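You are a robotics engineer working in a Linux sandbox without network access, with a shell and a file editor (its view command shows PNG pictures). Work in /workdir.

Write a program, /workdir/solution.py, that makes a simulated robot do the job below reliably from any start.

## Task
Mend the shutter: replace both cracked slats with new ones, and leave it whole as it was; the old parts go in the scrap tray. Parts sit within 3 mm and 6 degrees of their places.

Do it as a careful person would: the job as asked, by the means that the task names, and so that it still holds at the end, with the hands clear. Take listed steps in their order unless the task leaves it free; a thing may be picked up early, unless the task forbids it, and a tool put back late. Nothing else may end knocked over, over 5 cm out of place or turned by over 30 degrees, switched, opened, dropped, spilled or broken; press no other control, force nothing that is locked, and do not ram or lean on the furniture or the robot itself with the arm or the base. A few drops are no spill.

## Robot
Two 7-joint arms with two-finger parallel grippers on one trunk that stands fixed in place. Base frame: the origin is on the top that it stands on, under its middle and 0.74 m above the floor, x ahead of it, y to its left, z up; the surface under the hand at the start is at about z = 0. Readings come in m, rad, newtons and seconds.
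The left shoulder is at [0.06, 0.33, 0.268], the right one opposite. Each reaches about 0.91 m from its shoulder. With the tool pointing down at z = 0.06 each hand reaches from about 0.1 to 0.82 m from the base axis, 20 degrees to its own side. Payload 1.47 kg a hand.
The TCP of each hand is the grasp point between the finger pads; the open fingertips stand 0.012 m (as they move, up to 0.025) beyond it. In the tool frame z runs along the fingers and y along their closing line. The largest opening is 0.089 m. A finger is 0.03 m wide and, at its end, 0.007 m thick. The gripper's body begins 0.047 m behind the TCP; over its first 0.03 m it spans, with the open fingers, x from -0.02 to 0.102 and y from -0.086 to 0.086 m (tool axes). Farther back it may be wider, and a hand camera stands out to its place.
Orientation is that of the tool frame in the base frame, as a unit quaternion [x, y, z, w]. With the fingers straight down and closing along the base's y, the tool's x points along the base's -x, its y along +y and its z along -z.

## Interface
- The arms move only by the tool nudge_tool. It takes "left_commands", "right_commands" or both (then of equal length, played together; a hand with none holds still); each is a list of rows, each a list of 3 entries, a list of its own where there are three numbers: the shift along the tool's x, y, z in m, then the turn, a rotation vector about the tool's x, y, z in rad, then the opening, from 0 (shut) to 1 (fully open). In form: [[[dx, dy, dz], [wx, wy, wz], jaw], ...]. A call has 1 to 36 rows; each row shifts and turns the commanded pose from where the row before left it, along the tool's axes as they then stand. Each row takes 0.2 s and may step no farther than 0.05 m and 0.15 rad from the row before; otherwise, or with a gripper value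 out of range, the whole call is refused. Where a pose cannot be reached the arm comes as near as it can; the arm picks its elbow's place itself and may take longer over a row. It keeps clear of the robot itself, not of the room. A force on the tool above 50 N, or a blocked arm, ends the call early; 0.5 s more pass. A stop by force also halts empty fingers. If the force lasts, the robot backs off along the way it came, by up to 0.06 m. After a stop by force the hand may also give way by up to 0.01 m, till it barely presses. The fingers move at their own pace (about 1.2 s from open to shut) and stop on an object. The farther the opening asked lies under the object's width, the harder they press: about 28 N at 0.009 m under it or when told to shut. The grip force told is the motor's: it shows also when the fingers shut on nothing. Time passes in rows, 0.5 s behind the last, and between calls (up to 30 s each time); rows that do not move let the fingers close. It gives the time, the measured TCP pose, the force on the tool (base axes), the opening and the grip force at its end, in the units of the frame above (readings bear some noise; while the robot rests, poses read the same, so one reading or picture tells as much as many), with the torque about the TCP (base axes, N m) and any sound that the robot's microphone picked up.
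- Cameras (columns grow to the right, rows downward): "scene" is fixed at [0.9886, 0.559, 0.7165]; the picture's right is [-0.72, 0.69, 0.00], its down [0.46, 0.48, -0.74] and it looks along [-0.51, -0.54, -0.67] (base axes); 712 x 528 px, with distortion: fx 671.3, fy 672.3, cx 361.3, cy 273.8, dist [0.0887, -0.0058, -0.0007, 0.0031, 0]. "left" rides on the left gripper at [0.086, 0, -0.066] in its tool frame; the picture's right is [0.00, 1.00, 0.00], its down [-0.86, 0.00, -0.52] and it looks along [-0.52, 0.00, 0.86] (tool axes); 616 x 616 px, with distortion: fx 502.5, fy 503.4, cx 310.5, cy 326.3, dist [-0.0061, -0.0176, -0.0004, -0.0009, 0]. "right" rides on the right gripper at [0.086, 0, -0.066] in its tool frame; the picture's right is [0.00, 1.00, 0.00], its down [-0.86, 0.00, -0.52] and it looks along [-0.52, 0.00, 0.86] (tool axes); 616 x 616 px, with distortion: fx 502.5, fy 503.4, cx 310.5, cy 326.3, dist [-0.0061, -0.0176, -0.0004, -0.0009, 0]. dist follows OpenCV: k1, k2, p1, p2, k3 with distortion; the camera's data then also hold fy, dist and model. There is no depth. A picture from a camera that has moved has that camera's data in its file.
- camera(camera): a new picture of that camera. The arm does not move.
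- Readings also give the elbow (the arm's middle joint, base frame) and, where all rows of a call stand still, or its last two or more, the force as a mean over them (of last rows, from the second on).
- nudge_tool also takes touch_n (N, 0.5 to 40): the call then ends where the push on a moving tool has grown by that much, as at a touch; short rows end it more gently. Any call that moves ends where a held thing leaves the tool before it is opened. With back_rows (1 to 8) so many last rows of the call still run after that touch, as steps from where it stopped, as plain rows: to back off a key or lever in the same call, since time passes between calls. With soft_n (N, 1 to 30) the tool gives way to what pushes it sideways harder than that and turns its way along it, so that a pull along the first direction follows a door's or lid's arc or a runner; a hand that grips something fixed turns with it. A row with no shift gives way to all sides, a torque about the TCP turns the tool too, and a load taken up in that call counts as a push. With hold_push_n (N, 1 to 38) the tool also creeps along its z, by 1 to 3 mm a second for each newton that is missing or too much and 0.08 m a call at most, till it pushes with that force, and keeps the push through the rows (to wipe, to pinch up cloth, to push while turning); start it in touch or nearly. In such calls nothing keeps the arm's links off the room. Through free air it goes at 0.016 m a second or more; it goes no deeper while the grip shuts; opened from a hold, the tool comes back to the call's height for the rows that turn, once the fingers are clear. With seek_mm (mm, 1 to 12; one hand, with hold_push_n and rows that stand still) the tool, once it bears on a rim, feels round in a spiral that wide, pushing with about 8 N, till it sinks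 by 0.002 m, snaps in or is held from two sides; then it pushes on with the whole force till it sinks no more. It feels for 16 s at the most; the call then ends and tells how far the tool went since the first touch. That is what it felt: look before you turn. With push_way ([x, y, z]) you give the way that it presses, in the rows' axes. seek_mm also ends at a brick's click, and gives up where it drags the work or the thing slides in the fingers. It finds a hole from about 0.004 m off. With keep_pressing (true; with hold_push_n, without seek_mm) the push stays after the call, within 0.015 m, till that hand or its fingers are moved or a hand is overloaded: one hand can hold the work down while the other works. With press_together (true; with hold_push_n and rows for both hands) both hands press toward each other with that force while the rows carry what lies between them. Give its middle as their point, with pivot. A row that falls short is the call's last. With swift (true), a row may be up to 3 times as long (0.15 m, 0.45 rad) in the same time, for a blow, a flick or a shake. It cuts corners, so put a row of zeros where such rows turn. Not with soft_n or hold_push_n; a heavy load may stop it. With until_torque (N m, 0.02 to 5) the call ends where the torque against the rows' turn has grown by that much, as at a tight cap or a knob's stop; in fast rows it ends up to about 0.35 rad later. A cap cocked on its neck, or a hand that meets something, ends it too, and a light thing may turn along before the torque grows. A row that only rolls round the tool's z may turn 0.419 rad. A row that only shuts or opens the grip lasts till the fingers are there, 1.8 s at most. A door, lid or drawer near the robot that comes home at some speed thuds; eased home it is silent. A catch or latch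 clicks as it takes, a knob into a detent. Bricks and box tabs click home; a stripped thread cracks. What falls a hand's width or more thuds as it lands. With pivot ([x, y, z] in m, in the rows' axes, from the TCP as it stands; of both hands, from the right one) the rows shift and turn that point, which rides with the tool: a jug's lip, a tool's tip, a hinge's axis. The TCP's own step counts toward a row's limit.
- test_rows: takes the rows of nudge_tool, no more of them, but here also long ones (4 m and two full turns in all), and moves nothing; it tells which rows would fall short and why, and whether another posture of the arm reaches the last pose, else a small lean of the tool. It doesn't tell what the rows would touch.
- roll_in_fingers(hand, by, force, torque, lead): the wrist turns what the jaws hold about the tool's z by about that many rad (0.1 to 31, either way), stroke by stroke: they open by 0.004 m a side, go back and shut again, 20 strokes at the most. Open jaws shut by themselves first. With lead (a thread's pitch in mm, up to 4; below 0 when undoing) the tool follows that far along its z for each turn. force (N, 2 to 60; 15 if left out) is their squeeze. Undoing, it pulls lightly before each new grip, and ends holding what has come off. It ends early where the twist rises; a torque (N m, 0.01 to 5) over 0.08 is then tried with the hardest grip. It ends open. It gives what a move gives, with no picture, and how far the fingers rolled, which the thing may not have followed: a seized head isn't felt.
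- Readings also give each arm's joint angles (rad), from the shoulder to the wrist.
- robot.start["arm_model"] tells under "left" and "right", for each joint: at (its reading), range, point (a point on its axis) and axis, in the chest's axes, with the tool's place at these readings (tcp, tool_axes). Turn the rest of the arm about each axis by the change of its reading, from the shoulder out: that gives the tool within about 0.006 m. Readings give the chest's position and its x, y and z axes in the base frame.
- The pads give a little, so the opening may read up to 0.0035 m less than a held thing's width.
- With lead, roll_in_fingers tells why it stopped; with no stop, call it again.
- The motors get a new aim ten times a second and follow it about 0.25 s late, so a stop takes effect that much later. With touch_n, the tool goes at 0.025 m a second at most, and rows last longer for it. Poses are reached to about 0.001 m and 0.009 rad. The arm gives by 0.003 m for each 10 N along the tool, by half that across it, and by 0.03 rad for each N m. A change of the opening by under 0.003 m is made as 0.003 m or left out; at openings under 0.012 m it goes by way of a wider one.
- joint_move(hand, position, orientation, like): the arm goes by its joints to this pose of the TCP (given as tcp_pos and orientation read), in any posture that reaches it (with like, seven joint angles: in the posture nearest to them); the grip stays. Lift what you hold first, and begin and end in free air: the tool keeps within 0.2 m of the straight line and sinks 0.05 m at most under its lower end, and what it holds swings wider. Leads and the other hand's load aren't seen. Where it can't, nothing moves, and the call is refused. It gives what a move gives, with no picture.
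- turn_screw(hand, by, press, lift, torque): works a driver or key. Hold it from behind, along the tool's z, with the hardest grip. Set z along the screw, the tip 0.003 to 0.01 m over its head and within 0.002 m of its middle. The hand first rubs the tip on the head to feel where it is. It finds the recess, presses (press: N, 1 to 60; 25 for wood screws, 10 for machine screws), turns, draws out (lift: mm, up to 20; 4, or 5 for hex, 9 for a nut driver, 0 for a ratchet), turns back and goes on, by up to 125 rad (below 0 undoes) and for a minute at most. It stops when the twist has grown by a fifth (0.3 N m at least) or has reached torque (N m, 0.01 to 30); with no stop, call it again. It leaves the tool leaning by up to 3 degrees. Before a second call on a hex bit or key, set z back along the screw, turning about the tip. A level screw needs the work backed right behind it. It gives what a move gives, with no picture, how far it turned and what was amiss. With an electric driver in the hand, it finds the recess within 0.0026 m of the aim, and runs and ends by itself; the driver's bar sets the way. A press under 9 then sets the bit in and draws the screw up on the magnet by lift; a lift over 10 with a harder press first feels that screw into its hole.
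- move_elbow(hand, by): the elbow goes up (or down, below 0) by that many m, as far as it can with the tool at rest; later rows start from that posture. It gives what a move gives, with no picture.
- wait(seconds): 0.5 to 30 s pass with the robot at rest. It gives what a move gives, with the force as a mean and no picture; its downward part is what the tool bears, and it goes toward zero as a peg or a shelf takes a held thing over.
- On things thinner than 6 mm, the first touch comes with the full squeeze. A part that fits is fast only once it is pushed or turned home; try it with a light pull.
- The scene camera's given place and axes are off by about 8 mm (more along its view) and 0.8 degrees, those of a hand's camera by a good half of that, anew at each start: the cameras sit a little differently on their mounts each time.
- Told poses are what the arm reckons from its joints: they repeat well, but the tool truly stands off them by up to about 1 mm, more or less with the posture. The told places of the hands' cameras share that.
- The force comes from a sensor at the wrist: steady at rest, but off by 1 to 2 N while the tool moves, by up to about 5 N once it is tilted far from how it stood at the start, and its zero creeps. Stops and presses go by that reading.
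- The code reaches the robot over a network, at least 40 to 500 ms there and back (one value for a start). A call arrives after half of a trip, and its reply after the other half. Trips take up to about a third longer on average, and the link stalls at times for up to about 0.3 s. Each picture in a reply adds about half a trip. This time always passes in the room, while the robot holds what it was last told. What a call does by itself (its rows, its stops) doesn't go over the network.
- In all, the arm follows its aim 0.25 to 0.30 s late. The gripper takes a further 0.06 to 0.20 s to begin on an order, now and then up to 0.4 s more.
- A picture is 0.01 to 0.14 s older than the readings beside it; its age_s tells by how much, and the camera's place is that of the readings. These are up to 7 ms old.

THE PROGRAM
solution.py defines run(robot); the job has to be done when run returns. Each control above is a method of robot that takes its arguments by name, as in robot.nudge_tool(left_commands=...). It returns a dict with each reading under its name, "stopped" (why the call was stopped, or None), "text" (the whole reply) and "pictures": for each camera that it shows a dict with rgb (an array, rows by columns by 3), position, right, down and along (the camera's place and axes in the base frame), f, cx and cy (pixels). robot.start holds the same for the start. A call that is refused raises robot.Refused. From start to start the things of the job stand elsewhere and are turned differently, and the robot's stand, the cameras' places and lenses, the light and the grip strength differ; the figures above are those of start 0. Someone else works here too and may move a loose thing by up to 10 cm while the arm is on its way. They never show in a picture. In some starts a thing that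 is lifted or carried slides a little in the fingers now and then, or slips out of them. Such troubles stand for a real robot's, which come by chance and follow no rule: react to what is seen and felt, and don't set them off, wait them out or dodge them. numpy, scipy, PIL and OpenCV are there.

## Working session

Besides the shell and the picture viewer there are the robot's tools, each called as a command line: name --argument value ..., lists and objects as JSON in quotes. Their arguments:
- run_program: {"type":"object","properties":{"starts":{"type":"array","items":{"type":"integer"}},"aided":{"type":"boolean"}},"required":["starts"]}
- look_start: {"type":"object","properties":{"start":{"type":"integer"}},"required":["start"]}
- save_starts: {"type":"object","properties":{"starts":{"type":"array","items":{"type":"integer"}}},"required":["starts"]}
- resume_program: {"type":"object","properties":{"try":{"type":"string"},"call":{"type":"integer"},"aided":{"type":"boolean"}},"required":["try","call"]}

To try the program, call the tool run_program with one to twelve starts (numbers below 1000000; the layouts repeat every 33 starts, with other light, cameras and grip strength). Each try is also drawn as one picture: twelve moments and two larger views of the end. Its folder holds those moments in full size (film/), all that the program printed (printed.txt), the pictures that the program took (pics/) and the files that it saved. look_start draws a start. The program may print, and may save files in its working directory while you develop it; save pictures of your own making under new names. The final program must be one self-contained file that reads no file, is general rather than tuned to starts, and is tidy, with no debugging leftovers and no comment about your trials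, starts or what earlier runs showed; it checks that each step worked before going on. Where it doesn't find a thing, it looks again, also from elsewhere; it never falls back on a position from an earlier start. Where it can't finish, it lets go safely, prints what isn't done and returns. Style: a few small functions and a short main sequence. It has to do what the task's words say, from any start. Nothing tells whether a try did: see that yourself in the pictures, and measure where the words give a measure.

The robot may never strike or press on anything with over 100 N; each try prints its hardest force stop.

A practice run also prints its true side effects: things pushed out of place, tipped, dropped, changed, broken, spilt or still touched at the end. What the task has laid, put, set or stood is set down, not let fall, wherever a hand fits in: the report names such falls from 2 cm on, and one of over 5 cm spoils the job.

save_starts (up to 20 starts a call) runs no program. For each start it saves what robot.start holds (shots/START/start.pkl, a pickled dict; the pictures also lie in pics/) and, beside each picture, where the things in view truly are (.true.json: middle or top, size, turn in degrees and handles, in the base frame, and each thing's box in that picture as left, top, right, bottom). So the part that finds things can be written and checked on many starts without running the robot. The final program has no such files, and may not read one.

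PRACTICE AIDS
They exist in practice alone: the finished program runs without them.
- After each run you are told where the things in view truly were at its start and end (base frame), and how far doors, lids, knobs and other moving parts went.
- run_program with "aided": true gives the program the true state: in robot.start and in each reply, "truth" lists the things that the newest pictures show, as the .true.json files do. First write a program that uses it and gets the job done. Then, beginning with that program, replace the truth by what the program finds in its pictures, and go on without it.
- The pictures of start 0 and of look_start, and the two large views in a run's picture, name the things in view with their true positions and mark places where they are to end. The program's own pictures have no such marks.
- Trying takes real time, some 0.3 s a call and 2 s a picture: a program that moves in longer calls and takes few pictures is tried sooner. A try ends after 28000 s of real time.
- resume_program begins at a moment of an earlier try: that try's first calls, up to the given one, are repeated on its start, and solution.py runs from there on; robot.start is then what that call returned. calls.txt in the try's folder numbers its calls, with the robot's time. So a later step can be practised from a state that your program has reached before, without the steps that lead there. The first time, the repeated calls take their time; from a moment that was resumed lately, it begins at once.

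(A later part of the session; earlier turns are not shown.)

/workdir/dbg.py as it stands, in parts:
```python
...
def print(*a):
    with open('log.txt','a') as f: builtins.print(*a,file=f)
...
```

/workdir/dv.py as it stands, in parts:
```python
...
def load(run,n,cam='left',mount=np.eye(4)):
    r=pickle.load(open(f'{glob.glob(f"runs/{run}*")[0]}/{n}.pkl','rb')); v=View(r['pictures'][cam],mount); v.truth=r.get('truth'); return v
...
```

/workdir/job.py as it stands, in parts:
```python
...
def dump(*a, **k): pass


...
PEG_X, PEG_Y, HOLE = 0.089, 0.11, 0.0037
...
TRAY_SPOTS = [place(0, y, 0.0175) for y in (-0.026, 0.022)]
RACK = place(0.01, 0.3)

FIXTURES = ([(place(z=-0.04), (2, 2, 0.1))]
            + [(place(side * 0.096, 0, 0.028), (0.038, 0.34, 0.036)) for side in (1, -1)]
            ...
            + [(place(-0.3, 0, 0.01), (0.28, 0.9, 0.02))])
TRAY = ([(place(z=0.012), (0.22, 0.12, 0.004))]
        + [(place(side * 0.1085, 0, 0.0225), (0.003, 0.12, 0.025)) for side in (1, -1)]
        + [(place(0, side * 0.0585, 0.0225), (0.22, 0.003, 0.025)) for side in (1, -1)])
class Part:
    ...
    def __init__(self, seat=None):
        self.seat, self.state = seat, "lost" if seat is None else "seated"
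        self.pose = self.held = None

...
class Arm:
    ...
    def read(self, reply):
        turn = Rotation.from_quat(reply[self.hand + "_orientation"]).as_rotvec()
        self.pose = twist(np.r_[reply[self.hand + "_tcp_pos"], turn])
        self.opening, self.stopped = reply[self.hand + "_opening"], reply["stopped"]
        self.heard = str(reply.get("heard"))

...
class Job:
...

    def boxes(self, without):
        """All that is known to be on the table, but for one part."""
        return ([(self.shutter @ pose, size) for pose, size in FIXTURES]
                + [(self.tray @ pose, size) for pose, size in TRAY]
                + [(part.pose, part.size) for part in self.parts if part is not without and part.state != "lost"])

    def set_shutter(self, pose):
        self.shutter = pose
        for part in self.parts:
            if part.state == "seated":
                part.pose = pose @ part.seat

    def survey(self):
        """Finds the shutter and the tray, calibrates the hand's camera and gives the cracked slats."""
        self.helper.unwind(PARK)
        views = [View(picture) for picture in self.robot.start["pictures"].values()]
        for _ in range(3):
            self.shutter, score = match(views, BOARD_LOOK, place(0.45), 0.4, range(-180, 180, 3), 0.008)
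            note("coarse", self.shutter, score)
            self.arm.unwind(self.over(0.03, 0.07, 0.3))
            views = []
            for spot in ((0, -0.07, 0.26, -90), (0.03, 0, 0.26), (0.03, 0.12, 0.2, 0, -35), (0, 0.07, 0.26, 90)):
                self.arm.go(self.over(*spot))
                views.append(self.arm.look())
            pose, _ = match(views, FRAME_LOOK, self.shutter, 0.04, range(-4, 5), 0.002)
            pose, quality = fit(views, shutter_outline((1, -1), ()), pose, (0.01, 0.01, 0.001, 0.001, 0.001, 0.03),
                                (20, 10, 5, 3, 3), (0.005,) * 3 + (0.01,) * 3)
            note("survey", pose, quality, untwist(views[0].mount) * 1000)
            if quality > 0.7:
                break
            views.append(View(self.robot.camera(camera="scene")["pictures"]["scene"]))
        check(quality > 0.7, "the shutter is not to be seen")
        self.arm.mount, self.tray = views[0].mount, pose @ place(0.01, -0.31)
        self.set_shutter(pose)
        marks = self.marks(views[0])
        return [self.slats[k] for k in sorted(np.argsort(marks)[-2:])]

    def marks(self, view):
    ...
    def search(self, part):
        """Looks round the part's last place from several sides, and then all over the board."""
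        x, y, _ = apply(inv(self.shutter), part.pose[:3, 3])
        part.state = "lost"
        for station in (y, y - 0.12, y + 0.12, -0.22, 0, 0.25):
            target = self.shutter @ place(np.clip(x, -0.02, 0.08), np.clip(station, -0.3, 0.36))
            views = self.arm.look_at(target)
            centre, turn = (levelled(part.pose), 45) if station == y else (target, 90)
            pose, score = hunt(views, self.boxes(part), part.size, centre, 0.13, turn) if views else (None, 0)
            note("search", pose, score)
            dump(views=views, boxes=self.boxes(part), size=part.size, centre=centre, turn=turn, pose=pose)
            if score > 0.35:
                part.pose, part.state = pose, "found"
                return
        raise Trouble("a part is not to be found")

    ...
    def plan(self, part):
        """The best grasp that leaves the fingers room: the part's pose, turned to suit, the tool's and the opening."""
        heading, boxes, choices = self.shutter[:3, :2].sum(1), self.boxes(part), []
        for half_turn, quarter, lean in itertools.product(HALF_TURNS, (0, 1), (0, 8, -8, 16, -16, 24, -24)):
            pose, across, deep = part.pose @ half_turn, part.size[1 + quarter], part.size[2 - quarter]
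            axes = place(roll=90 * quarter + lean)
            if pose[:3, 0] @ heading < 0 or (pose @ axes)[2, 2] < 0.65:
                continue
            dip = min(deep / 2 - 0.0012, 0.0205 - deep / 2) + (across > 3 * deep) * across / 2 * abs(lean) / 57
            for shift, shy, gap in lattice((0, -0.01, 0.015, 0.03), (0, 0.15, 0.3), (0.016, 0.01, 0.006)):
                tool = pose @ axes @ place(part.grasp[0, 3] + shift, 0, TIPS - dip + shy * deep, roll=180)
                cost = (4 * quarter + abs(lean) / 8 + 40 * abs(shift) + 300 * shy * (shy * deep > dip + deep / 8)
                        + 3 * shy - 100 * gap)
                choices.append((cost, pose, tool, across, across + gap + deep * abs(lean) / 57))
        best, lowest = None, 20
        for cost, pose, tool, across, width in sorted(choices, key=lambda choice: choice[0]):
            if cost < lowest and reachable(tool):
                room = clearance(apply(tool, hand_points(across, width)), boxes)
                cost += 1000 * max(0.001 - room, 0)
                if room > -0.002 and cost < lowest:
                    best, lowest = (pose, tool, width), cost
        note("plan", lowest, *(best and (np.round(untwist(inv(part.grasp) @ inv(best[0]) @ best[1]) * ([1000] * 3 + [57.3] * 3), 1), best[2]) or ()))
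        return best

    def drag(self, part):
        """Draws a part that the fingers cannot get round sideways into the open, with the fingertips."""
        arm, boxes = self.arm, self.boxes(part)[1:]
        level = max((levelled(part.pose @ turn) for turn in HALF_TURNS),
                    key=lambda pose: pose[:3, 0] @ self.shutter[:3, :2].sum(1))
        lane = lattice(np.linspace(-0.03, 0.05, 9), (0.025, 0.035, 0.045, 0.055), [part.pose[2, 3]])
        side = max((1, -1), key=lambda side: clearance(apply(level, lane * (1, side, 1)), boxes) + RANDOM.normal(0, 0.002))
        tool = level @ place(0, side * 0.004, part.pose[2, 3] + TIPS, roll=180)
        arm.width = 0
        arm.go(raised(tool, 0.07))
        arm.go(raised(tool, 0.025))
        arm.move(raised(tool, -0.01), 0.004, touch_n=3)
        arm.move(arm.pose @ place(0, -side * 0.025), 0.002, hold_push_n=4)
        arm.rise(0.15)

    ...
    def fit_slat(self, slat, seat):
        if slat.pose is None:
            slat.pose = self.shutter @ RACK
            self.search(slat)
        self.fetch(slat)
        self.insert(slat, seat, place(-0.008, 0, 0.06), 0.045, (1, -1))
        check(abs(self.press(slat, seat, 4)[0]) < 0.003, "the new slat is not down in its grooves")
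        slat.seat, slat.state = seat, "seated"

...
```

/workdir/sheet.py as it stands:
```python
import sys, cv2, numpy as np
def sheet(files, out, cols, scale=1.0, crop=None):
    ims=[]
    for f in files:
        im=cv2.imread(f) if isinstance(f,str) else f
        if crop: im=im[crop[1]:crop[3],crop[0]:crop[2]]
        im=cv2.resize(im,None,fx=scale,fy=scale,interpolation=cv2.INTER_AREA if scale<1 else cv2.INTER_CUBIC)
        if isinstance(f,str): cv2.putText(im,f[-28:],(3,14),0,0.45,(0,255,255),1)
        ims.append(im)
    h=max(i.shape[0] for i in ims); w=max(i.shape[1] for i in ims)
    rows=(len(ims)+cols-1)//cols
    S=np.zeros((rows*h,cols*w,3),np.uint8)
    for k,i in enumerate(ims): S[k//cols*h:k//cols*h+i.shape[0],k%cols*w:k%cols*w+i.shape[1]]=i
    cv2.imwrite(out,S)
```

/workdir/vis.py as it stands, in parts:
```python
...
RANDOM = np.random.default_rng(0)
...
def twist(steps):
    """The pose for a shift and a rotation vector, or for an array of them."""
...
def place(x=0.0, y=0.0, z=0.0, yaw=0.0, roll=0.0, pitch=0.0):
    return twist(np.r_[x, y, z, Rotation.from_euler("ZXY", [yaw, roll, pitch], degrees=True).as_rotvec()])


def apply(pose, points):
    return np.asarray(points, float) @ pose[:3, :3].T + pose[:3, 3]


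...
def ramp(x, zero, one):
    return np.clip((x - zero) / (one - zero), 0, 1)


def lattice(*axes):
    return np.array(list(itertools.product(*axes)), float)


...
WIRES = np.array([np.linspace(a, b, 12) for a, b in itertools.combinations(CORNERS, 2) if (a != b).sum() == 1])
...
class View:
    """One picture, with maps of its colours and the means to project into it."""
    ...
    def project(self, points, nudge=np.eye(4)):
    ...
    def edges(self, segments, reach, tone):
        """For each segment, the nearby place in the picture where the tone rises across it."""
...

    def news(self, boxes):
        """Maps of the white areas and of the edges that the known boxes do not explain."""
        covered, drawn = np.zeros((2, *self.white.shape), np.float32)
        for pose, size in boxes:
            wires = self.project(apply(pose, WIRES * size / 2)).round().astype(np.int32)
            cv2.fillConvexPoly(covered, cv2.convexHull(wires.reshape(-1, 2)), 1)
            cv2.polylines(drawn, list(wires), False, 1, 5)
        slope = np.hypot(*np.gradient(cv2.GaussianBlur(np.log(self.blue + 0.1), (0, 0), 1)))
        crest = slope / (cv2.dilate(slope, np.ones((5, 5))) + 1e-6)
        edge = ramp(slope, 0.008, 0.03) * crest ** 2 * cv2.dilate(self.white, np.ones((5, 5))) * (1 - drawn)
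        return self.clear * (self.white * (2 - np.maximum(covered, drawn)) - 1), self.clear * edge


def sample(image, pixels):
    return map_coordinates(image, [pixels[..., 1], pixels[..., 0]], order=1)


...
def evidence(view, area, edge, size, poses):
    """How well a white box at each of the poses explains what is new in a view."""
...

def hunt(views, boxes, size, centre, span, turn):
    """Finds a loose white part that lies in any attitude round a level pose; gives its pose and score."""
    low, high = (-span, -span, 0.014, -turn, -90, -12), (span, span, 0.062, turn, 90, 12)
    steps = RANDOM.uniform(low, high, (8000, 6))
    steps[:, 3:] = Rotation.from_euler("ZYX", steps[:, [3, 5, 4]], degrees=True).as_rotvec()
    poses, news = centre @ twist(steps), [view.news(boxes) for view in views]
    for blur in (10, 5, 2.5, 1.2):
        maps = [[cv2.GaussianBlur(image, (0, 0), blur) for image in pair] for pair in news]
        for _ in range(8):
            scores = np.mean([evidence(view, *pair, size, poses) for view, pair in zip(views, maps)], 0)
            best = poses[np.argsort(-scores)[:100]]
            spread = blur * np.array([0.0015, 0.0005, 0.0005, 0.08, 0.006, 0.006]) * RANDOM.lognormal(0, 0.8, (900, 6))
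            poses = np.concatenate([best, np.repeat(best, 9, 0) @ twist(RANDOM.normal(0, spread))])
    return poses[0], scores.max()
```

```bash
cd /workdir && ./lg '012_start2' . 210 | head -230
```

```text
== 012_start2
 1 r t=2 survey>unwind p=[0.3794,-0.501,0.3298] f=[-0.2,0.0,0.1] o=0.0888 
 # coarse [0.482 0.016 0. ] ypr=[-0. 0. 0.] 0.815
 2 l t=7 survey>unwind p=[0.5121,0.0861,0.3002] f=[0.1,0.1,0.1] o=0.0888 
 3 l t=10 survey>go p=[0.4821,-0.0544,0.2604] f=[0.0,0.3,-0.4] o=0.0888 
 4 PIC left survey>look
 5 l t=13 survey>go p=[0.5111,0.016,0.2601] f=[-0.3,0.1,0.0] o=0.0888 
 6 PIC left survey>look
 7 l t=15 survey>go p=[0.5128,0.1357,0.2004] f=[-1.6,-1.3,-0.2] o=0.0888 
 8 PIC left survey>look
 9 l t=19 survey>go p=[0.4821,0.0868,0.2603] f=[0.1,-0.2,0.2] o=0.0888 
 10 PIC left survey>look
 # survey [0.4841 0.0119 0.0016] ypr=[0.34 0.11 0.04] 0.993 [2.4601 4.3139 4.7231 -5.9829 6.3116 -16.1581]
 # marks [0. 0. 0.58 0.58 0.04 0. ]
 11 l t=21 remove_strip>fetch>pull>go p=[0.5736,0.0461,0.1384] f=[0.2,-0.4,0.2] o=0.0399 
 12 PIC left remove_strip>fetch>pull>look
 # shutter [0.4838 0.0104 0.0014] ypr=[0.31 0.13 0.04] 1.000
 13 r t=25 remove_strip>fetch>pull>go p=[0.4842,-0.138,0.2012] f=[0.1,0.0,0.1] o=0.0 
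 14 r t=27 remove_strip>fetch>pull>go p=[0.4844,-0.1382,0.0828] f=[0.1,0.2,0.2] o=0.0 
 15 r t=28 remove_strip>fetch>pull p=[0.4845,-0.1371,0.0704] f=[-0.4,-0.3,1.5] o=0.0 STOP TOUCH
 16 r t=30 remove_strip>fetch>pull>back p=[0.4847,-0.1369,0.0703] f=[-6.4,-2.8,14.5] o=0.0 
 17 l t=31 remove_strip>fetch>pull>go p=[0.573,0.0457,0.1048] f=[0.0,-0.1,0.0] o=0.0399 
 18 l t=33 remove_strip>fetch>pull p=[0.5722,0.0458,0.0739] f=[0.0,-0.1,0.1] o=0.0399 
 19 l t=35 remove_strip>fetch>pull>close_on>grip>jaws p=[0.5732,0.0462,0.0742] f=[2.6,0.1,0.1] o=0.024 
 20 l t=36 remove_strip>fetch>pull>back p=[0.572,0.0458,0.0867] f=[0.2,-0.1,-0.4] o=0.024 pop 
 TRUE cover strip [0.573,0.01,0.065] yaw 90.0 tilt 0 [0.058,0.072]
 21 l t=38 remove_strip>fetch>pull>lift>back p=[0.5723,0.0457,0.0968] f=[0.0,-0.1,-0.4] o=0.024 
 TRUE cover strip [0.573,0.009,0.075] yaw 90.0 tilt 0 [0.068,0.082]
 22 r t=40 remove_strip>fetch>pull>park_helper>back p=[0.4847,-0.1362,0.1433] f=[0.2,-0.1,0.1] o=0.0 
 23 r t=41 remove_strip>fetch>pull>park_helper>rise p=[0.4847,-0.137,0.2002] f=[0.3,-0.1,0.0] o=0.0 
 24 r t=44 remove_strip>fetch>pull>park_helper>go p=[0.3801,-0.5008,0.3293] f=[0.1,0.1,0.0] o=0.0 
 25 l t=45 remove_strip>go p=[0.6385,0.047,0.0919] f=[0.4,-0.1,-0.3] o=0.024 
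 TRUE cover strip [0.639,0.011,0.07] yaw 90.0 tilt 0 [0.063,0.077]
 26 PIC left remove_strip>look
 # held [0.11 0.67 -0.06 0.05 -0.23 0.27] 0.971
 27 l t=47 remove_strip>put_down>go p=[0.6397,0.0463,0.0682] f=[0.0,0.0,-0.3] o=0.024 
 TRUE cover strip [0.64,0.01,0.046] yaw 90.0 tilt 0 [0.04,0.053]
 28 l t=50 remove_strip>put_down p=[0.6397,0.0461,0.0387] f=[0.0,-0.3,0.7] o=0.024 STOP TOUCH
 TRUE cover strip [0.641,0.01,0.017] yaw 90.0 tilt 0 [0.01,0.024]
 29 l t=51 remove_strip>put_down>jaws p=[0.6397,0.0463,0.0387] f=[0.0,-0.1,0.1] o=0.0348 
 30 l t=52 remove_strip>put_down>back p=[0.6399,0.0469,0.0735] f=[0.0,0.0,-0.3] o=0.0348 
 31 l t=54 remove_strip>put_down>rise p=[0.6402,0.0462,0.1508] f=[0.2,0.0,0.1] o=0.0348 
 32 l t=56 remove_strip>fetch>pull>go p=[0.3933,0.0439,0.1384] f=[0.0,0.3,-0.2] o=0.0399 
 33 PIC left remove_strip>fetch>pull>look
 # shutter [0.4838 0.012 0.0012] ypr=[0.46 0.15 0.04] 0.976
 34 r t=60 remove_strip>fetch>pull>go p=[0.4839,-0.1371,0.2007] f=[0.3,-0.2,0.2] o=0.0 
 35 r t=62 remove_strip>fetch>pull>go p=[0.4859,-0.1349,0.0821] f=[0.2,-0.2,0.1] o=0.0 
 36 r t=64 remove_strip>fetch>pull p=[0.4851,-0.1356,0.0703] f=[0.0,-0.4,0.8] o=0.0 STOP TOUCH
 37 r t=66 remove_strip>fetch>pull>back p=[0.4852,-0.1356,0.0703] f=[-6.8,-3.3,14.6] o=0.0 
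 38 l t=66 remove_strip>fetch>pull>go p=[0.3955,0.0462,0.1041] f=[-0.3,0.2,0.1] o=0.0399 
 39 l t=67 remove_strip>fetch>pull>go p=[0.3942,0.0457,0.1044] f=[-0.1,-0.2,-0.2] o=0.0399 
 40 l t=69 remove_strip>fetch>pull p=[0.3947,0.0458,0.0744] f=[0.1,0.1,0.0] o=0.0399 
 41 l t=71 remove_strip>fetch>pull>close_on>grip>jaws p=[0.395,0.0458,0.0747] f=[1.0,0.3,0.1] o=0.024 
 42 l t=73 remove_strip>fetch>pull>back p=[0.3946,0.0462,0.0869] f=[-0.2,0.1,-0.6] o=0.024 pop 
 TRUE cover strip [0.396,0.01,0.065] yaw 90.0 tilt 0 [0.058,0.071]
 43 l t=74 remove_strip>fetch>pull>lift>back p=[0.3949,0.0459,0.0961] f=[0.0,0.2,-0.6] o=0.024 
 TRUE cover strip [0.396,0.01,0.074] yaw 90.0 tilt 0 [0.068,0.081]
 44 r t=75 remove_strip>fetch>pull>park_helper>back p=[0.4847,-0.1368,0.1448] f=[0.4,-0.1,0.1] o=0.0 
 45 r t=76 remove_strip>fetch>pull>park_helper>rise p=[0.4847,-0.1367,0.2001] f=[0.2,-0.1,0.1] o=0.0 
 46 r t=80 remove_strip>fetch>pull>park_helper>go p=[0.3814,-0.499,0.3297] f=[0.3,0.0,-0.2] o=0.0 
 47 l t=83 remove_strip>go p=[0.5371,0.2232,0.0935] f=[-0.1,0.0,-0.2] o=0.024 
 TRUE cover strip [0.502,0.223,0.072] yaw 1.0 tilt 0 [0.065,0.079]
 48 PIC left remove_strip>look
 # held [-0.95 0.55 1.4 -0. 0.32 0.37] 1.000
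 49 l t=85 remove_strip>put_down>go p=[0.5379,0.2208,0.0682] f=[0.1,-0.1,-0.2] o=0.024 
 TRUE cover strip [0.503,0.221,0.046] yaw 0.0 tilt 1 [0.039,0.053]
 50 l t=87 remove_strip>put_down p=[0.5382,0.2212,0.0385] f=[-0.4,0.2,0.5] o=0.024 STOP TOUCH
 TRUE cover strip [0.503,0.221,0.017] yaw 0.0 tilt 0 [0.01,0.023]
 51 l t=89 remove_strip>put_down>jaws p=[0.5383,0.2212,0.0384] f=[-0.2,0.2,0.1] o=0.0348 
 52 l t=90 remove_strip>put_down>back p=[0.5377,0.2218,0.0734] f=[-0.1,0.2,-0.2] o=0.0348 
 53 l t=91 remove_strip>put_down>rise p=[0.5379,0.2216,0.1501] f=[0.0,0.0,0.0] o=0.0348 
 54 l t=93 scrap_slat>fetch>pull>go p=[0.5038,0.0419,0.1026] f=[-1.5,-0.2,0.1] o=0.0228 
 55 PIC left scrap_slat>fetch>pull>look
 # shutter [0.4834 0.0119 0.0011] ypr=[0.37 0.01 0.19] 0.993
 56 l t=94 scrap_slat>fetch>pull>go p=[0.5038,0.0218,0.0737] f=[-1.3,-0.2,0.1] o=0.0228 
 57 l t=96 scrap_slat>fetch>pull p=[0.5033,0.0036,0.0493] f=[-1.3,-0.2,0.1] o=0.0228 
 58 l t=98 scrap_slat>fetch>pull>close_on>grip>jaws p=[0.5033,0.0035,0.0494] f=[-1.5,-1.4,0.7] o=0.0072 
 59 l t=100 scrap_slat>fetch>pull>back p=[0.5029,0.0103,0.0587] f=[-2.3,-2.4,0.9] o=0.0072 
 TRUE cracked slat [0.485,-0.003,0.039] yaw 90.0 tilt 55 [0.022,0.056]
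 60 l t=103 scrap_slat>fetch>pull>lift>back p=[0.5031,0.0398,0.0981] f=[-1.2,-0.2,-0.1] o=0.0069 
 TRUE cracked slat [0.485,0.026,0.078] yaw 91.0 tilt 55 [0.061,0.095]
 61 l t=105 scrap_slat>go p=[0.5162,-0.1989,0.1015] f=[-0.9,-0.1,-0.1] o=0.0069 
 TRUE cracked slat [0.498,-0.213,0.082] yaw 91.0 tilt 55 [0.065,0.099]
 62 PIC left scrap_slat>look
 # held [0.25 0.71 3.13 -0.16 0.57 0.55] 1.000
 # tray [0.4906 -0.3019 -0.0011] ypr=[0.49 0.19 0.15] 0.835
 63 l t=107 scrap_slat>put_down>go p=[0.5094,-0.3254,0.0764] f=[-1.1,-0.4,0.1] o=0.0069 
 TRUE cracked slat [0.492,-0.339,0.056] yaw 91.0 tilt 55 [0.038,0.074]
 64 l t=109 scrap_slat>put_down p=[0.5092,-0.3259,0.0507] f=[-1.4,-0.2,0.2] o=0.0069 STOP TOUCH
 TRUE cracked slat [0.491,-0.34,0.031] yaw 92.0 tilt 55 [0.013,0.049]
 65 l t=110 scrap_slat>put_down>jaws p=[0.5092,-0.3261,0.0507] f=[-1.4,-0.2,0.1] o=0.018 
 TRUE cracked slat [0.492,-0.339,0.028] yaw 90.0 tilt 45 [0.013,0.043]
 66 l t=112 scrap_slat>put_down>back p=[0.5089,-0.3054,0.0794] f=[-1.4,-0.3,0.0] o=0.018 
 TRUE cracked slat [0.492,-0.337,0.018] yaw 90.0 tilt 0 [0.014,0.021]
 67 l t=113 scrap_slat>put_down>rise p=[0.5094,-0.305,0.1504] f=[-1.5,-0.3,0.1] o=0.018 
 68 PIC left scrap_slat>sight_lying>look
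 # lying [0.4898 -0.3359 0.0169] ypr=[1.39 -88.41 0.99] 0.971
 69 l t=118 fit_slat>search>look_at>go p=[0.509,0.3117,0.2107] f=[-0.2,-0.2,0.4] o=0.0888 
 TRUE washing tub [0.165,0.525,0.05] yaw 90.0 tilt 0 [0.0,0.1]
 70 l t=119 fit_slat>search>look_at>go p=[0.5056,0.3118,0.2111] f=[-0.7,-0.1,0.1] o=0.0888 
 71 PIC left fit_slat>search>look_at>look
 72 l t=120 fit_slat>search>look_at>go p=[0.5056,0.3964,0.1894] f=[-1.5,-0.1,0.2] o=0.0888 
 73 PIC left fit_slat>search>look_at>look
 74 l t=123 fit_slat>search>look_at>go p=[0.5075,0.2274,0.1909] f=[0.7,-0.4,0.0] o=0.0888 
 75 PIC left fit_slat>search>look_at>look
 # search [0.2631 0.1865 -0.0077] ypr=[89.28 47.56 -75.79] 0.399
 # plan 20
 76 l t=127 fit_slat>fetch>drag>go p=[0.262,0.1891,0.0864] f=[0.7,-0.4,0.5] o=0.0 
 TRUE shutter leaflet [0.183,0.055,0.133] yaw 90.0 tilt 0 [0.0,0.265]
 77 l t=128 fit_slat>fetch>drag>go p=[0.2618,0.1913,0.0422] f=[0.4,-0.2,0.6] o=0.0 
 TRUE shutter leaflet [0.166,0.052,0.133] yaw 93.0 tilt 0 [0.0,0.265]
 78 l t=130 fit_slat>fetch>drag p=[0.2617,0.1908,0.0375] f=[-0.1,0.2,0.2] o=0.0 STOP TOUCH
 TRUE shutter leaflet [0.162,0.051,0.133] yaw 94.0 tilt 0 [0.0,0.265]
 79 l t=133 fit_slat>fetch>drag p=[0.254,0.2145,0.0242] f=[-0.4,0.0,1.0] o=0.0 
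 TRUE shutter leaflet [0.157,0.05,0.133] yaw 95.0 tilt 0 [0.0,0.265]
 80 l t=135 fit_slat>fetch>drag>rise p=[0.2526,0.2148,0.1497] f=[0.1,-0.1,0.5] o=0.0 
 # TROUBLE the fingers have no room round the part
 81 l t=136 recover>free_hands>let_go>jaws p=[0.2533,0.2141,0.1506] f=[0.0,0.0,0.2] o=0.012 
 82 l t=137 recover>free_hands>let_go>back p=[0.2532,0.2137,0.1799] f=[-0.1,0.0,0.2] o=0.012 
 83 l t=138 recover>free_hands>let_go>rise p=[0.2531,0.2137,0.1795] f=[-0.1,-0.1,0.2] o=0.012 
 84 l t=140 recover>search>look_at>go p=[0.4777,0.1887,0.2117] f=[-0.2,0.0,0.4] o=0.0888 
 85 PIC left recover>search>look_at>look
 86 l t=142 recover>search>look_at>go p=[0.4758,0.2715,0.19] f=[-1.3,-0.1,0.3] o=0.0888 
 87 PIC left recover>search>look_at>look
 88 l t=144 recover>search>look_at>go p=[0.4784,0.1043,0.1891] f=[0.6,-0.3,-0.1] o=0.0888 
 89 PIC left recover>search>look_at>look
 # search [0.3029 0.1281 0.0644] ypr=[-84.93 -47.07 -118.94] 0.386
 # plan 2.400 [-0. 22.2 22. 90. -0. -0. ] 0.052
 90 l t=149 fit_slat>fetch>go p=[0.2448,0.132,0.152] f=[-1.0,-0.6,0.5] o=0.0519 
 TRUE shutter leaflet [0.148,0.05,0.133] yaw 96.0 tilt 0 [0.0,0.265]
 91 l t=150 fit_slat>fetch>go p=[0.2806,0.1354,0.1154] f=[-1.0,-0.5,0.3] o=0.0519 STOP stopped in row 2 (left hand): the arm was blocked (upper arm on something outside); the commanded pose is now the measured 
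 TRUE shutter leaflet [0.153,0.048,0.133] yaw 94.0 tilt 0 [0.0,0.265]
 # TROUBLE the left hand was stopped
 92 l t=151 recover>free_hands>let_go>jaws p=[0.2806,0.1354,0.1155] f=[-1.0,-0.6,0.4] o=0.0639 
 93 l t=152 recover>free_hands>let_go>back p=[0.2598,0.1335,0.1369] f=[-0.8,-0.5,0.4] o=0.0639 
 94 l t=153 recover>free_hands>let_go>rise p=[0.2601,0.134,0.1498] f=[-0.9,-0.4,0.2] o=0.0639 
 95 l t=155 recover>search>look_at>go p=[0.4768,0.128,0.2116] f=[-0.3,0.1,0.4] o=0.0888 
 96 PIC left recover>search>look_at>look
 97 l t=157 recover>search>look_at>go p=[0.4771,0.2142,0.1892] f=[-1.1,-0.4,0.9] o=0.0888 
 98 PIC left recover>search>look_at>look
 99 l t=161 recover>search>look_at>go p=[0.4778,0.045,0.1903] f=[0.4,-0.6,0.0] o=0.0888 
100 PIC left recover>search>look_at>look
 # search [0.3083 0.0573 0.0689] ypr=[-85.92 -45.05 -127.85] 0.374
101 l t=166 fit_slat>fetch>drag>go p=[0.3052,0.0596,0.163] f=[-0.2,0.1,0.1] o=0.0 
102 l t=167 fit_slat>fetch>drag>go p=[0.3053,0.059,0.1186] f=[-0.1,0.1,0.3] o=0.0 
103 l t=169 fit_slat>fetch>drag p=[0.3052,0.0607,0.0837] f=[-0.1,0.0,0.3] o=0.0 
104 l t=173 fit_slat>fetch>drag p=[0.2857,0.0758,0.0626] f=[-0.1,0.2,0.1] o=0.0 
105 l t=174 fit_slat>fetch>drag>rise p=[0.2853,0.076,0.1505] f=[0.0,0.0,0.4] o=0.0 
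 # TROUBLE the fingers have no room round the part
106 l t=175 recover>free_hands>let_go>jaws p=[0.2852,0.076,0.1502] f=[-0.3,0.1,0.2] o=0.012 
107 l t=176 recover>free_hands>let_go>back p=[0.2855,0.076,0.1798] f=[-0.1,0.1,0.0] o=0.012 
108 l t=177 recover>free_hands>let_go>rise p=[0.2857,0.0759,0.1799] f=[0.0,0.0,0.1] o=0.012 
109 l t=179 recover>search>look_at>go p=[0.4775,0.0587,0.2111] f=[-0.5,-0.1,0.4] o=0.0888 
110 PIC left recover>search>look_at>look
111 l t=181 recover>search>look_at>go p=[0.4765,0.142,0.19] f=[-1.4,0.1,0.2] o=0.0888 
112 PIC left recover>search>look_at>look
113 l t=183 recover>search>look_at>go p=[0.4794,-0.0249,0.1904] f=[1.1,-0.7,-0.1] o=0.0888 
114 PIC left recover>search>look_at>look
 # search [0.2971 -0.0036 0.0567] ypr=[-84.19 -46.16 -138.2 ] 0.355
 # plan 0.400 [0. -6.1 0.9 -16. -0. 0. ] 0.033
115 l t=189 fit_slat>fetch>go p=[0.3434,-0.0493,0.1366] f=[1.4,-1.1,-0.4] o=0.0333 
116 l t=190 fit_slat>fetch>go p=[0.3236,-0.0164,0.0982] f=[1.5,-1.2,-0.7] o=0.0333 
117 l t=192 fit_slat>fetch p=[0.3139,-0.001,0.0807] f=[1.4,-1.1,-0.6] o=0.0333 
118 l t=194 fit_slat>fetch>close_on>grip>jaws p=[0.3139,-0.0011,0.0807] f=[1.5,-1.1,-0.7] o=0.0 
 # TROUBLE the fingers missed the part
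119 l t=195 recover>free_hands>let_go>jaws p=[0.3139,-0.0011,0.0807] f=[1.4,-1.0,-0.7] o=0.012 
120 l t=196 recover>free_hands>let_go>back p=[0.3257,-0.0188,0.101] f=[1.2,-0.9,-1.0] o=0.012 
121 l t=197 recover>free_hands>let_go>rise p=[0.3253,-0.0182,0.1506] f=[1.2,-0.8,-0.8] o=0.012 
122 l t=200 recover>search>look_at>go p=[0.4781,-0.0026,0.2107] f=[-0.7,0.0,0.3] o=0.0888 
123 PIC left recover>search>look_at>look
124 l t=202 recover>search>look_at>go p=[0.4779,0.0828,0.1898] f=[-1.1,-0.3,0.4] o=0.0888 
125 PIC left recover>search>look_at>look
126 l t=205 recover>search>look_at>go p=[0.4777,-0.0863,0.1887] f=[0.5,-0.5,0.0] o=0.0888 
127 PIC left recover>search>look_at>look
 # search [0.2973 0.0381 0.0586] ypr=[94.58 44.6 39.36] 0.385
 # plan 0.400 [0. -6.1 0.9 -16. -0. 0. ] 0.033
128 l t=211 fit_slat>fetch>go p=[0.316,0.1182,0.124] f=[-1.3,-0.7,-0.2] o=0.0327 
129 l t=212 fit_slat>fetch>go p=[0.3,0.0828,0.0829] f=[-1.3,-0.7,-0.2] o=0.0327 
130 l t=213 fit_slat>fetch>go p=[0.3008,0.0818,0.084] f=[-1.3,-0.8,-0.1] o=0.0327 
131 l t=214 fit_slat>fetch>go p=[0.2999,0.083,0.0837] f=[-1.3,-0.8,-0.2] o=0.0327 
132 l t=216 fit_slat>fetch p=[0.2928,0.0671,0.0654] f=[-1.2,-0.7,0.0] o=0.0327 
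133 l t=218 fit_slat>fetch>close_on>grip>jaws p=[0.293,0.0672,0.0655] f=[-1.3,-0.7,-0.1] o=0.0 
 # TROUBLE the fingers missed the part
134 l t=219 recover>free_hands>let_go>jaws p=[0.293,0.0672,0.0655] f=[-1.2,-0.8,-0.2] o=0.012 
135 l t=220 recover>free_hands>let_go>back p=[0.3009,0.0865,0.0864] f=[-1.2,-0.9,0.0] o=0.012 
136 l t=221 recover>free_hands>let_go>rise p=[0.3009,0.0863,0.1499] f=[-1.2,-0.6,-0.3] o=0.012 
137 l t=225 recover>search>look_at>go p=[0.478,0.0387,0.2116] f=[-0.4,0.1,0.4] o=0.0888 
138 PIC left recover>search>look_at>look
139 l t=228 recover>search>look_at>go p=[0.4775,0.1222,0.1897] f=[-1.6,-0.2,0.2] o=0.0888 
140 PIC left recover>search>look_at>look
141 l t=231 recover>search>look_at>go p=[0.4772,-0.0442,0.1896] f=[0.4,-0.4,0.0] o=0.0888 
142 PIC left recover>search>look_at>look
 # search [0.3099 0.1018 0.0793] ypr=[-83.36 -45.22 160.75] 0.365
143 l t=237 fit_slat>fetch>drag>go p=[0.3072,0.1007,0.1731] f=[-0.1,0.0,0.1] o=0.0 
144 l t=239 fit_slat>fetch>drag>go p=[0.3059,0.1006,0.1285] f=[-0.3,-0.1,0.1] o=0.0 
145 l t=242 fit_slat>fetch>drag p=[0.3056,0.1004,0.0936] f=[-0.4,-0.1,0.1] o=0.0 
146 l t=245 fit_slat>fetch>drag p=[0.2826,0.0914,0.0727] f=[-0.1,0.1,0.2] o=0.0 
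147 l t=246 fit_slat>fetch>drag>rise p=[0.2826,0.0913,0.1505] f=[-0.1,0.0,0.2] o=0.0 
 # TROUBLE the fingers have no room round the part
148 l t=248 recover>free_hands>let_go>jaws p=[0.2825,0.0912,0.1504] f=[-0.2,0.0,0.0] o=0.012 
149 l t=249 recover>free_hands>let_go>back p=[0.2821,0.092,0.1802] f=[-0.2,0.0,0.0] o=0.012 
150 l t=250 recover>free_hands>let_go>rise p=[0.2823,0.0917,0.1802] f=[-0.3,0.0,0.1] o=0.012 
151 l t=253 recover>search>look_at>go p=[0.4777,0.1025,0.2116] f=[-0.7,0.0,0.4] o=0.0888 
152 PIC left recover>search>look_at>look
153 l t=255 recover>search>look_at>go p=[0.4763,0.187,0.1892] f=[-1.7,-0.1,0.5] o=0.0888 
154 PIC left recover>search>look_at>look
155 l t=258 recover>search>look_at>go p=[0.4782,0.0187,0.1899] f=[0.3,-0.4,0.0] o=0.0888 
156 PIC left recover>search>look_at>look
 # search [0.2019 -0.0655 -0.0112] ypr=[30.29 1.5 -40.74] 0.332
157 l t=261 recover>search>look_at>go p=[0.4782,-0.0171,0.2107] f=[-0.5,0.0,0.3] o=0.0888 
158 PIC left recover>search>look_at>look
159 l t=263 recover>search>look_at>go p=[0.4781,0.0681,0.1898] f=[-1.3,-0.1,-0.1] o=0.0888 
160 PIC left recover>search>look_at>look
161 l t=266 recover>search>look_at>go p=[0.4792,-0.1017,0.1899] f=[0.8,-0.5,0.3] o=0.0888 
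162 PIC left recover>search>look_at>look
 # search [0.326 0.0168 0.0853] ypr=[93.09 46.7 -140.31] 0.347
163 l t=270 recover>search>look_at>go p=[0.4777,0.2223,0.2104] f=[-0.6,0.4,0.2] o=0.0888 
164 PIC left recover>search>look_at>look
165 l t=272 recover>search>look_at>go p=[0.4754,0.3074,0.1896] f=[-1.7,-0.3,0.2] o=0.0888 
166 PIC left recover>search>look_at>look
167 l t=276 recover>search>look_at>go p=[0.4779,0.1397,0.19] f=[0.3,-0.4,0.0] o=0.0888 
168 PIC left recover>search>look_at>look
 # search [0.1676 0.5329 -0.0705] ypr=[0.85 52.38 -57.87] 0.361
 # plan 20
169 l t=282 fit_slat>fetch>drag>go p=[0.1917,0.5142,0.0518] f=[0.2,-1.7,4.9] o=0.0 STOP stopped in row 17 (left hand): the force on the tool passed its limit at 60 N (the readings are from after the stop); the 
 TRUE washing tub [0.092,0.596,0.05] yaw 110.0 tilt 0 [0.0,0.1]
 # TROUBLE the left hand was stopped
170 l t=284 recover>free_hands>let_go>jaws p=[0.192,0.5132,0.0519] f=[0.4,-0.5,0.5] o=0.012 
171 l t=286 recover>free_hands>let_go>back p=[0.1927,0.5105,0.0813] f=[0.1,-0.1,-0.1] o=0.012 
172 l t=287 recover>free_hands>let_go>rise p=[0.1935,0.5106,0.1497] f=[0.0,-0.1,-0.3] o=0.012 
```

View /workdir/runs/012_start2/film.png

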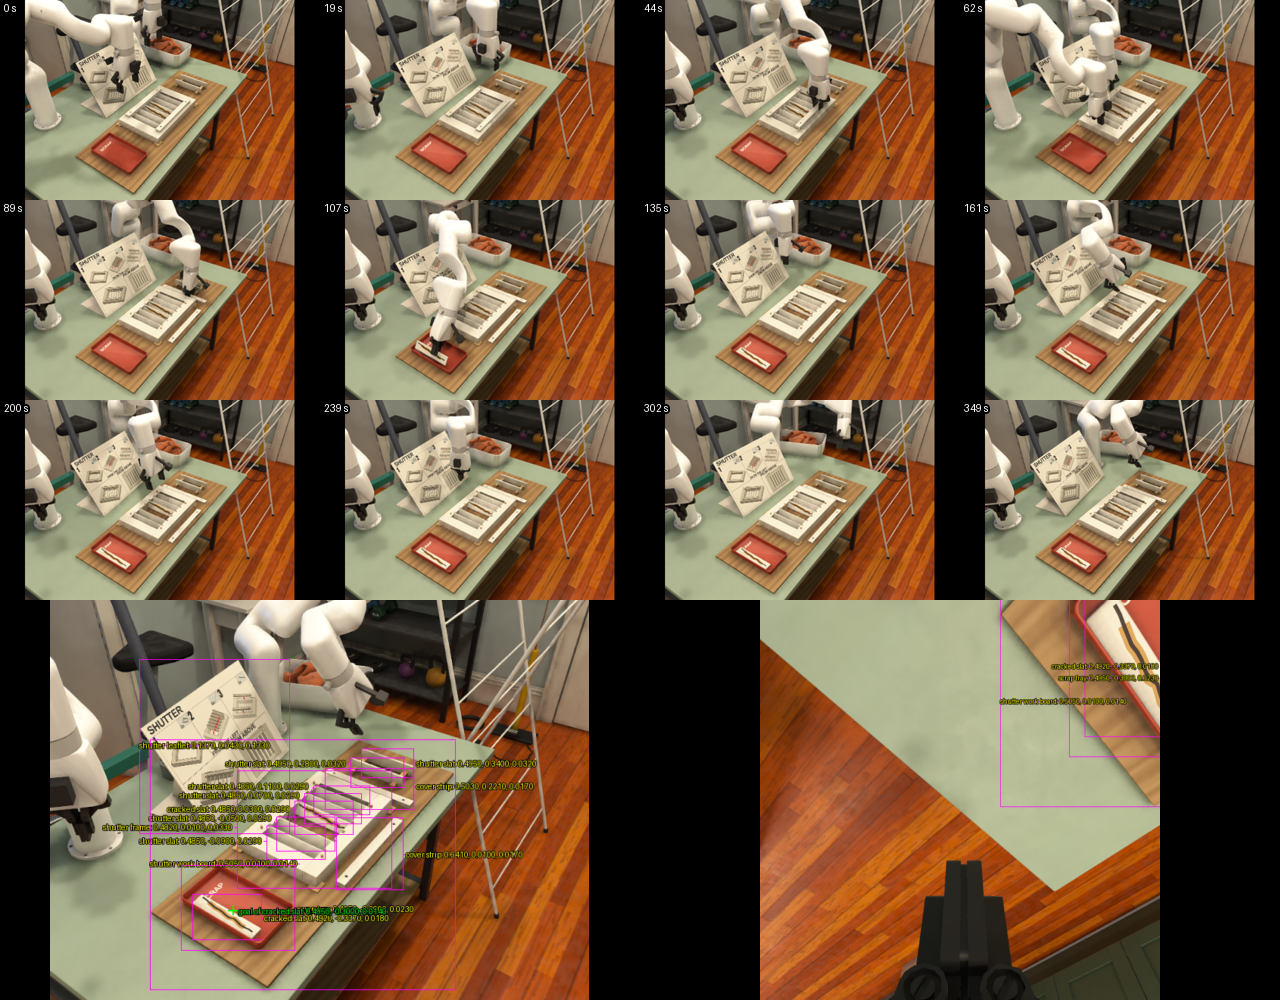

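```bash
cd /workdir && ls runs/012_start2/h*.pkl runs/012_start27/h*.pkl runs/012_start5/h*.pkl | head -5; cat > hv.py <<'EOF'
from dv import *
import sys, time
from sheet import sheet
def loadh(f):
    d=pickle.load(open(f,'rb')); d['views']=[View(p,m) for p,m in d['views']]; return d
def wire(im,view,pose,size,col):
    w=view.project(apply(pose,WIRES*np.array(size)/2)).round().astype(np.int32)
    cv2.polylines(im,list(w),False,col,1,cv2.LINE_AA)
def show(d,poses,out,scale=0.7):
    ims=[];ims2=[];ims3=[]
    for v in d['views']:
        im=v.lens['rgb'][:,:,::-1].copy()
        for p in poses: wire(im,v,p,d['size'],(255,0,0))
        a,e=v.news(d['boxes'])
        ims.append(im); ims2.append(np.uint8(np.dstack([np.clip(-a,0,1)*90,np.clip(a,0,1)*150,e*255])))
    sheet(ims+ims2,out,len(ims),scale)
if __name__=='__main__':
    d=loadh(sys.argv[1]); show(d,[d['pose']],'v/h.png')
    print([ (t['name'],t['centre'],t['yaw'],t['tilt']) for t in d['truth'] if 'slat' in t['name'] or 'strip' in t['name']])
EOF
python hv.py runs/012_start2/h075.pkl; python - <<'EOF'
import pickle
d=pickle.load(open('/workdir/runs/012_start2/h075.pkl','rb'))
print(d['truth'][0])
EOF
```

```text
runs/012_start2/h075.pkl
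runs/012_start2/h089.pkl
runs/012_start2/h100.pkl
runs/012_start2/h114.pkl
runs/012_start2/h127.pkl
[('shutter slat', [0.485, -0.09, 0.029], 90.0, 54), ('shutter slat', [0.485, -0.05, 0.029], 90.0, 54), ('shutter slat', [0.495, 0.28, 0.032], -172.0, 90), ('shutter slat', [0.495, 0.34, 0.032], -172.0, 90), ('shutter slat', [0.485, 0.07, 0.029], 90.0, 54), ('shutter slat', [0.485, 0.11, 0.029], 90.0, 54), ('cover strip', [0.641, 0.01, 0.017], 90.0, 0), ('cover strip', [0.503, 0.221, 0.017], 0.0, 0), ('cracked slat', [0.492, -0.337, 0.018], 90.0, 0), ('cracked slat', [0.485, 0.03, 0.029], 90.0, 54)]
{'name': 'shutter slat', 'centre': [0.485, -0.09, 0.029], 'size': [0.036, 0.168, 0.007], 'yaw': 90.0, 'tilt': 54, 'foot_top_z': [0.013, 0.046]}
```

View /workdir/v/h.png

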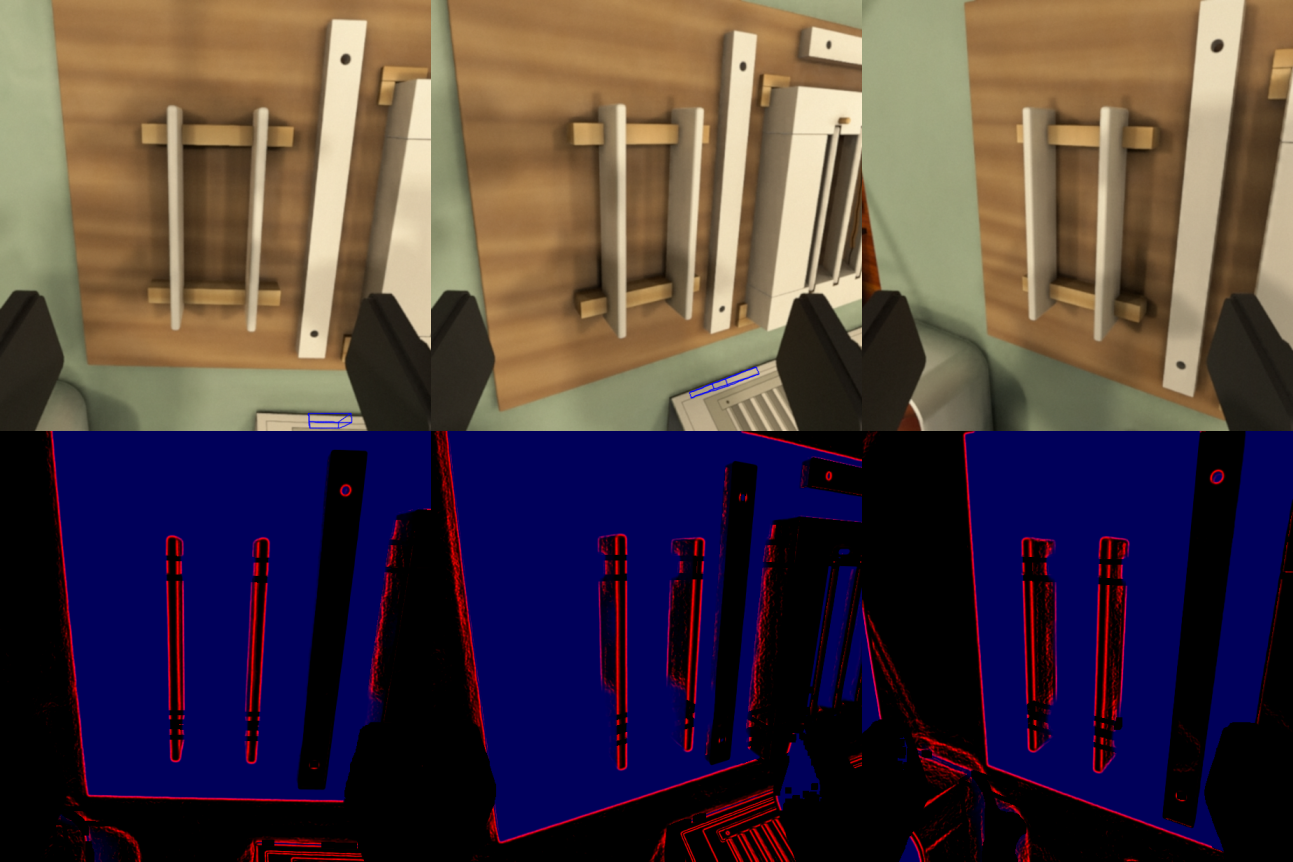

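```bash
cd /workdir && python - <<'EOF'
import re
s=open('vis.py').read()
old=s[s.index('    def news(self, boxes):'):s.index('def sample(')]
new='''    def paint(self, boxes):
        """Masks of the area that the boxes cover and of their edges."""
        covered, drawn = np.zeros((2, *self.white.shape), np.float32)
        for pose, size in boxes:
            wires = self.project(apply(pose, WIRES * size / 2)).round().astype(np.int32)
            cv2.fillConvexPoly(covered, cv2.convexHull(wires.reshape(-1, 2)), 1)
            cv2.polylines(drawn, list(wires), False, 1, 5)
        return covered, drawn

    def news(self, board, known):
        """Maps of the white areas and of the edges on the board that the known white boxes do not explain."""
        covered, drawn = self.paint(known)
        inside = self.clear * cv2.erode(np.maximum(self.paint([board])[0], covered), np.ones((9, 9)))
        slope = np.hypot(*np.gradient(cv2.GaussianBlur(np.log(self.blue + 0.1), (0, 0), 1)))
        crest = slope / (cv2.dilate(slope, np.ones((5, 5))) + 1e-6)
        edge = ramp(slope, 0.008, 0.03) * crest ** 2 * cv2.dilate(self.white, np.ones((5, 5))) * (1 - drawn)
        return inside * (self.white * (2 - np.maximum(covered, drawn)) - 1), inside * edge


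'''
s=s.replace(old,new)
old=s[s.index('def hunt('):]
new='''def hunt(views, board, known, size, centre, span, turn):
    """Finds a loose white part that lies in any attitude round a level pose; gives its pose and score."""
    low, high = (-span, -span, 0.014, -turn, -90, -12), (span, span, 0.062, turn, 90, 12)
    steps = RANDOM.uniform(low, high, (8000, 6))
    steps[:, 3:] = Rotation.from_euler("ZYX", steps[:, [3, 5, 4]], degrees=True).as_rotvec()
    poses, news = centre @ twist(steps), [view.news(board, known) for view in views]
    for blur in (10, 5, 2.5, 1.2):
        maps = [[cv2.GaussianBlur(image, (0, 0), blur) for image in pair] for pair in news]
        for _ in range(8):
            scores = np.mean([evidence(view, *pair, size, poses) for view, pair in zip(views, maps)], 0)
            bottoms = poses[:, 2, 3] - np.abs(poses[:, 2, :3]) @ size / 2
            scores -= 50 * np.maximum(np.abs(bottoms - 0.033) - 0.027, 0)
            best = poses[np.argsort(-scores)[:100]]
            spread = blur * np.array([0.0015, 0.0005, 0.0005, 0.08, 0.006, 0.006]) * RANDOM.lognormal(0, 0.8, (900, 6))
            poses = np.concatenate([best, np.repeat(best, 9, 0) @ twist(RANDOM.normal(0, spread))])
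    return poses[0], scores.max()
'''
s=s.replace(old,new)
open('vis.py','w').write(s)

s=open('job.py').read()
old=s[s.index('FIXTURES = '):s.index('TRAY = (')]
new='''BOARD = (place(0.02, 0, 0.009), (0.32, 0.84, 0.002))
FRAME = ([(place(side * 0.096, 0, 0.028), (0.038, 0.34, 0.036)) for side in (1, -1)]
         + [(place(0, side * 0.147, 0.028), (0.154, 0.046, 0.036)) for side in (1, -1)])
FIXTURES = ([(place(z=-0.04), (2, 2, 0.1)), (place(-0.3, 0, 0.01), (0.28, 0.9, 0.02))]
            + [(place(x, y, 0.05), (0.006, 0.006, 0.01)) for x, y in lattice((PEG_X, -PEG_X), (PEG_Y, -PEG_Y))]
            + [(place(x, y, 0.014), (0.03, 0.03, 0.008)) for x, y in lattice((0.112, -0.112), (0.167, -0.167))]
            + [(place(x, 0.3, 0.019), (0.014, 0.11, 0.018)) for x in (-0.055, 0.075)])
'''
s=s.replace(old,new)
s=s.replace('RACK = place(0.01, 0.3)\n','RACK_SPOTS = [place(0.01, y, 0.032) for y in (0.33, 0.27)]\n')
old=s[s.index('    def boxes(self, without):'):s.index('    def set_shutter')]
new='''    def whites(self, without):
        """The frame and the parts as boxes, but for one part."""
        return ([(self.shutter @ pose, size) for pose, size in FRAME]
                + [(part.pose, part.size) for part in self.parts if part is not without])

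    def obstacles(self, without):
        return ([(self.shutter @ pose, size) for pose, size in FIXTURES]
                + [(self.tray @ pose, size) for pose, size in TRAY] + self.whites(without))

'''
s=s.replace(old,new)
s=s.replace("self.boxes(part), []","self.obstacles(part), []").replace("self.boxes(part)[1:]","self.obstacles(part)[1:]")
s=s.replace('''            pose, score = hunt(views, self.boxes(part), part.size, centre, 0.13, turn) if views else (None, 0)
''','''            board = (self.shutter @ BOARD[0], BOARD[1])
            pose, score = hunt(views, board, self.whites(part), part.size, centre, 0.13, turn) if views else (None, 0)
''')
s=s.replace("dump(views=views, boxes=self.boxes(part), size","dump(views=views, board=board, boxes=self.whites(part), size")
s=s.replace('''        self.seat, self.state = seat, "lost" if seat is None else "seated"''','''        self.seat, self.state = seat, "lying" if seat is None else "seated"''')
s=s.replace('''        self.set_shutter(pose)
        marks''','''        self.set_shutter(pose)
        for slat, spot in zip(self.spares, RACK_SPOTS):
            slat.pose = pose @ spot
        marks''')
s=s.replace('''        if slat.pose is None:
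            slat.pose = self.shutter @ RACK
            self.search(slat)
''','')
open('job.py','w').write(s)
s=open('hv.py').read().replace("v.news(d['boxes'])","v.news(d['board'],d['boxes'])")
open('hv.py','w').write(s)
EOF
cat > t5.py <<'EOF'
from hv import *
import job
for f in sorted(glob.glob('runs/012_start2/h*.pkl'))[:8]:
    d=loadh(f); sh=d['boxes'][0][0]@place(z=0.04)
    d['board']=(sh@job.BOARD[0],job.BOARD[1]); d['boxes']=d['boxes'][1:5]+d['boxes'][21:]
    t=time.time(); p,s=hunt(d['views'],d['board'],d['boxes'],d['size'],d['centre'],0.13,d['turn'])
    print(f,p[:3,3],Rotation.from_matrix(p[:3,:3]).as_euler('ZYX',degrees=True),round(s,2),round(time.time()-t,1))
    if '075' in f: show(d,[p],'v/h.png')
EOF
python t5.py
```

```text
runs/012_start2/h075.pkl [0.494  0.2788 0.0324] [ 0.3545 -0.4678 -5.88  ] 0.91 2.0
runs/012_start2/h089.pkl [0.3435 0.2266 0.0444] [ 72.2509 -16.8929 129.7984] 0.24 1.8
runs/012_start2/h100.pkl [0.3166 0.1122 0.0121] [ 82.1043   0.0361 -82.8127] 0.3 1.9
runs/012_start2/h114.pkl [0.3227 0.0411 0.0212] [ 92.1073  -0.4309 130.4605] 0.46 2.0
runs/012_start2/h127.pkl [ 0.3235 -0.0271  0.0192] [ 87.8759   0.5609 -58.6422] 0.61 2.1
runs/012_start2/h142.pkl [0.3221 0.0751 0.0177] [ 93.3761  -0.2748 -63.3349] 0.55 2.1
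runs/012_start2/h156.pkl [0.3226 0.0638 0.0205] [ 92.8755   0.1055 129.5477] 0.45 2.1
runs/012_start2/h162.pkl [ 0.3187 -0.0207  0.0184] [-84.3786  -0.0791  59.3378] 0.52 2.1
```

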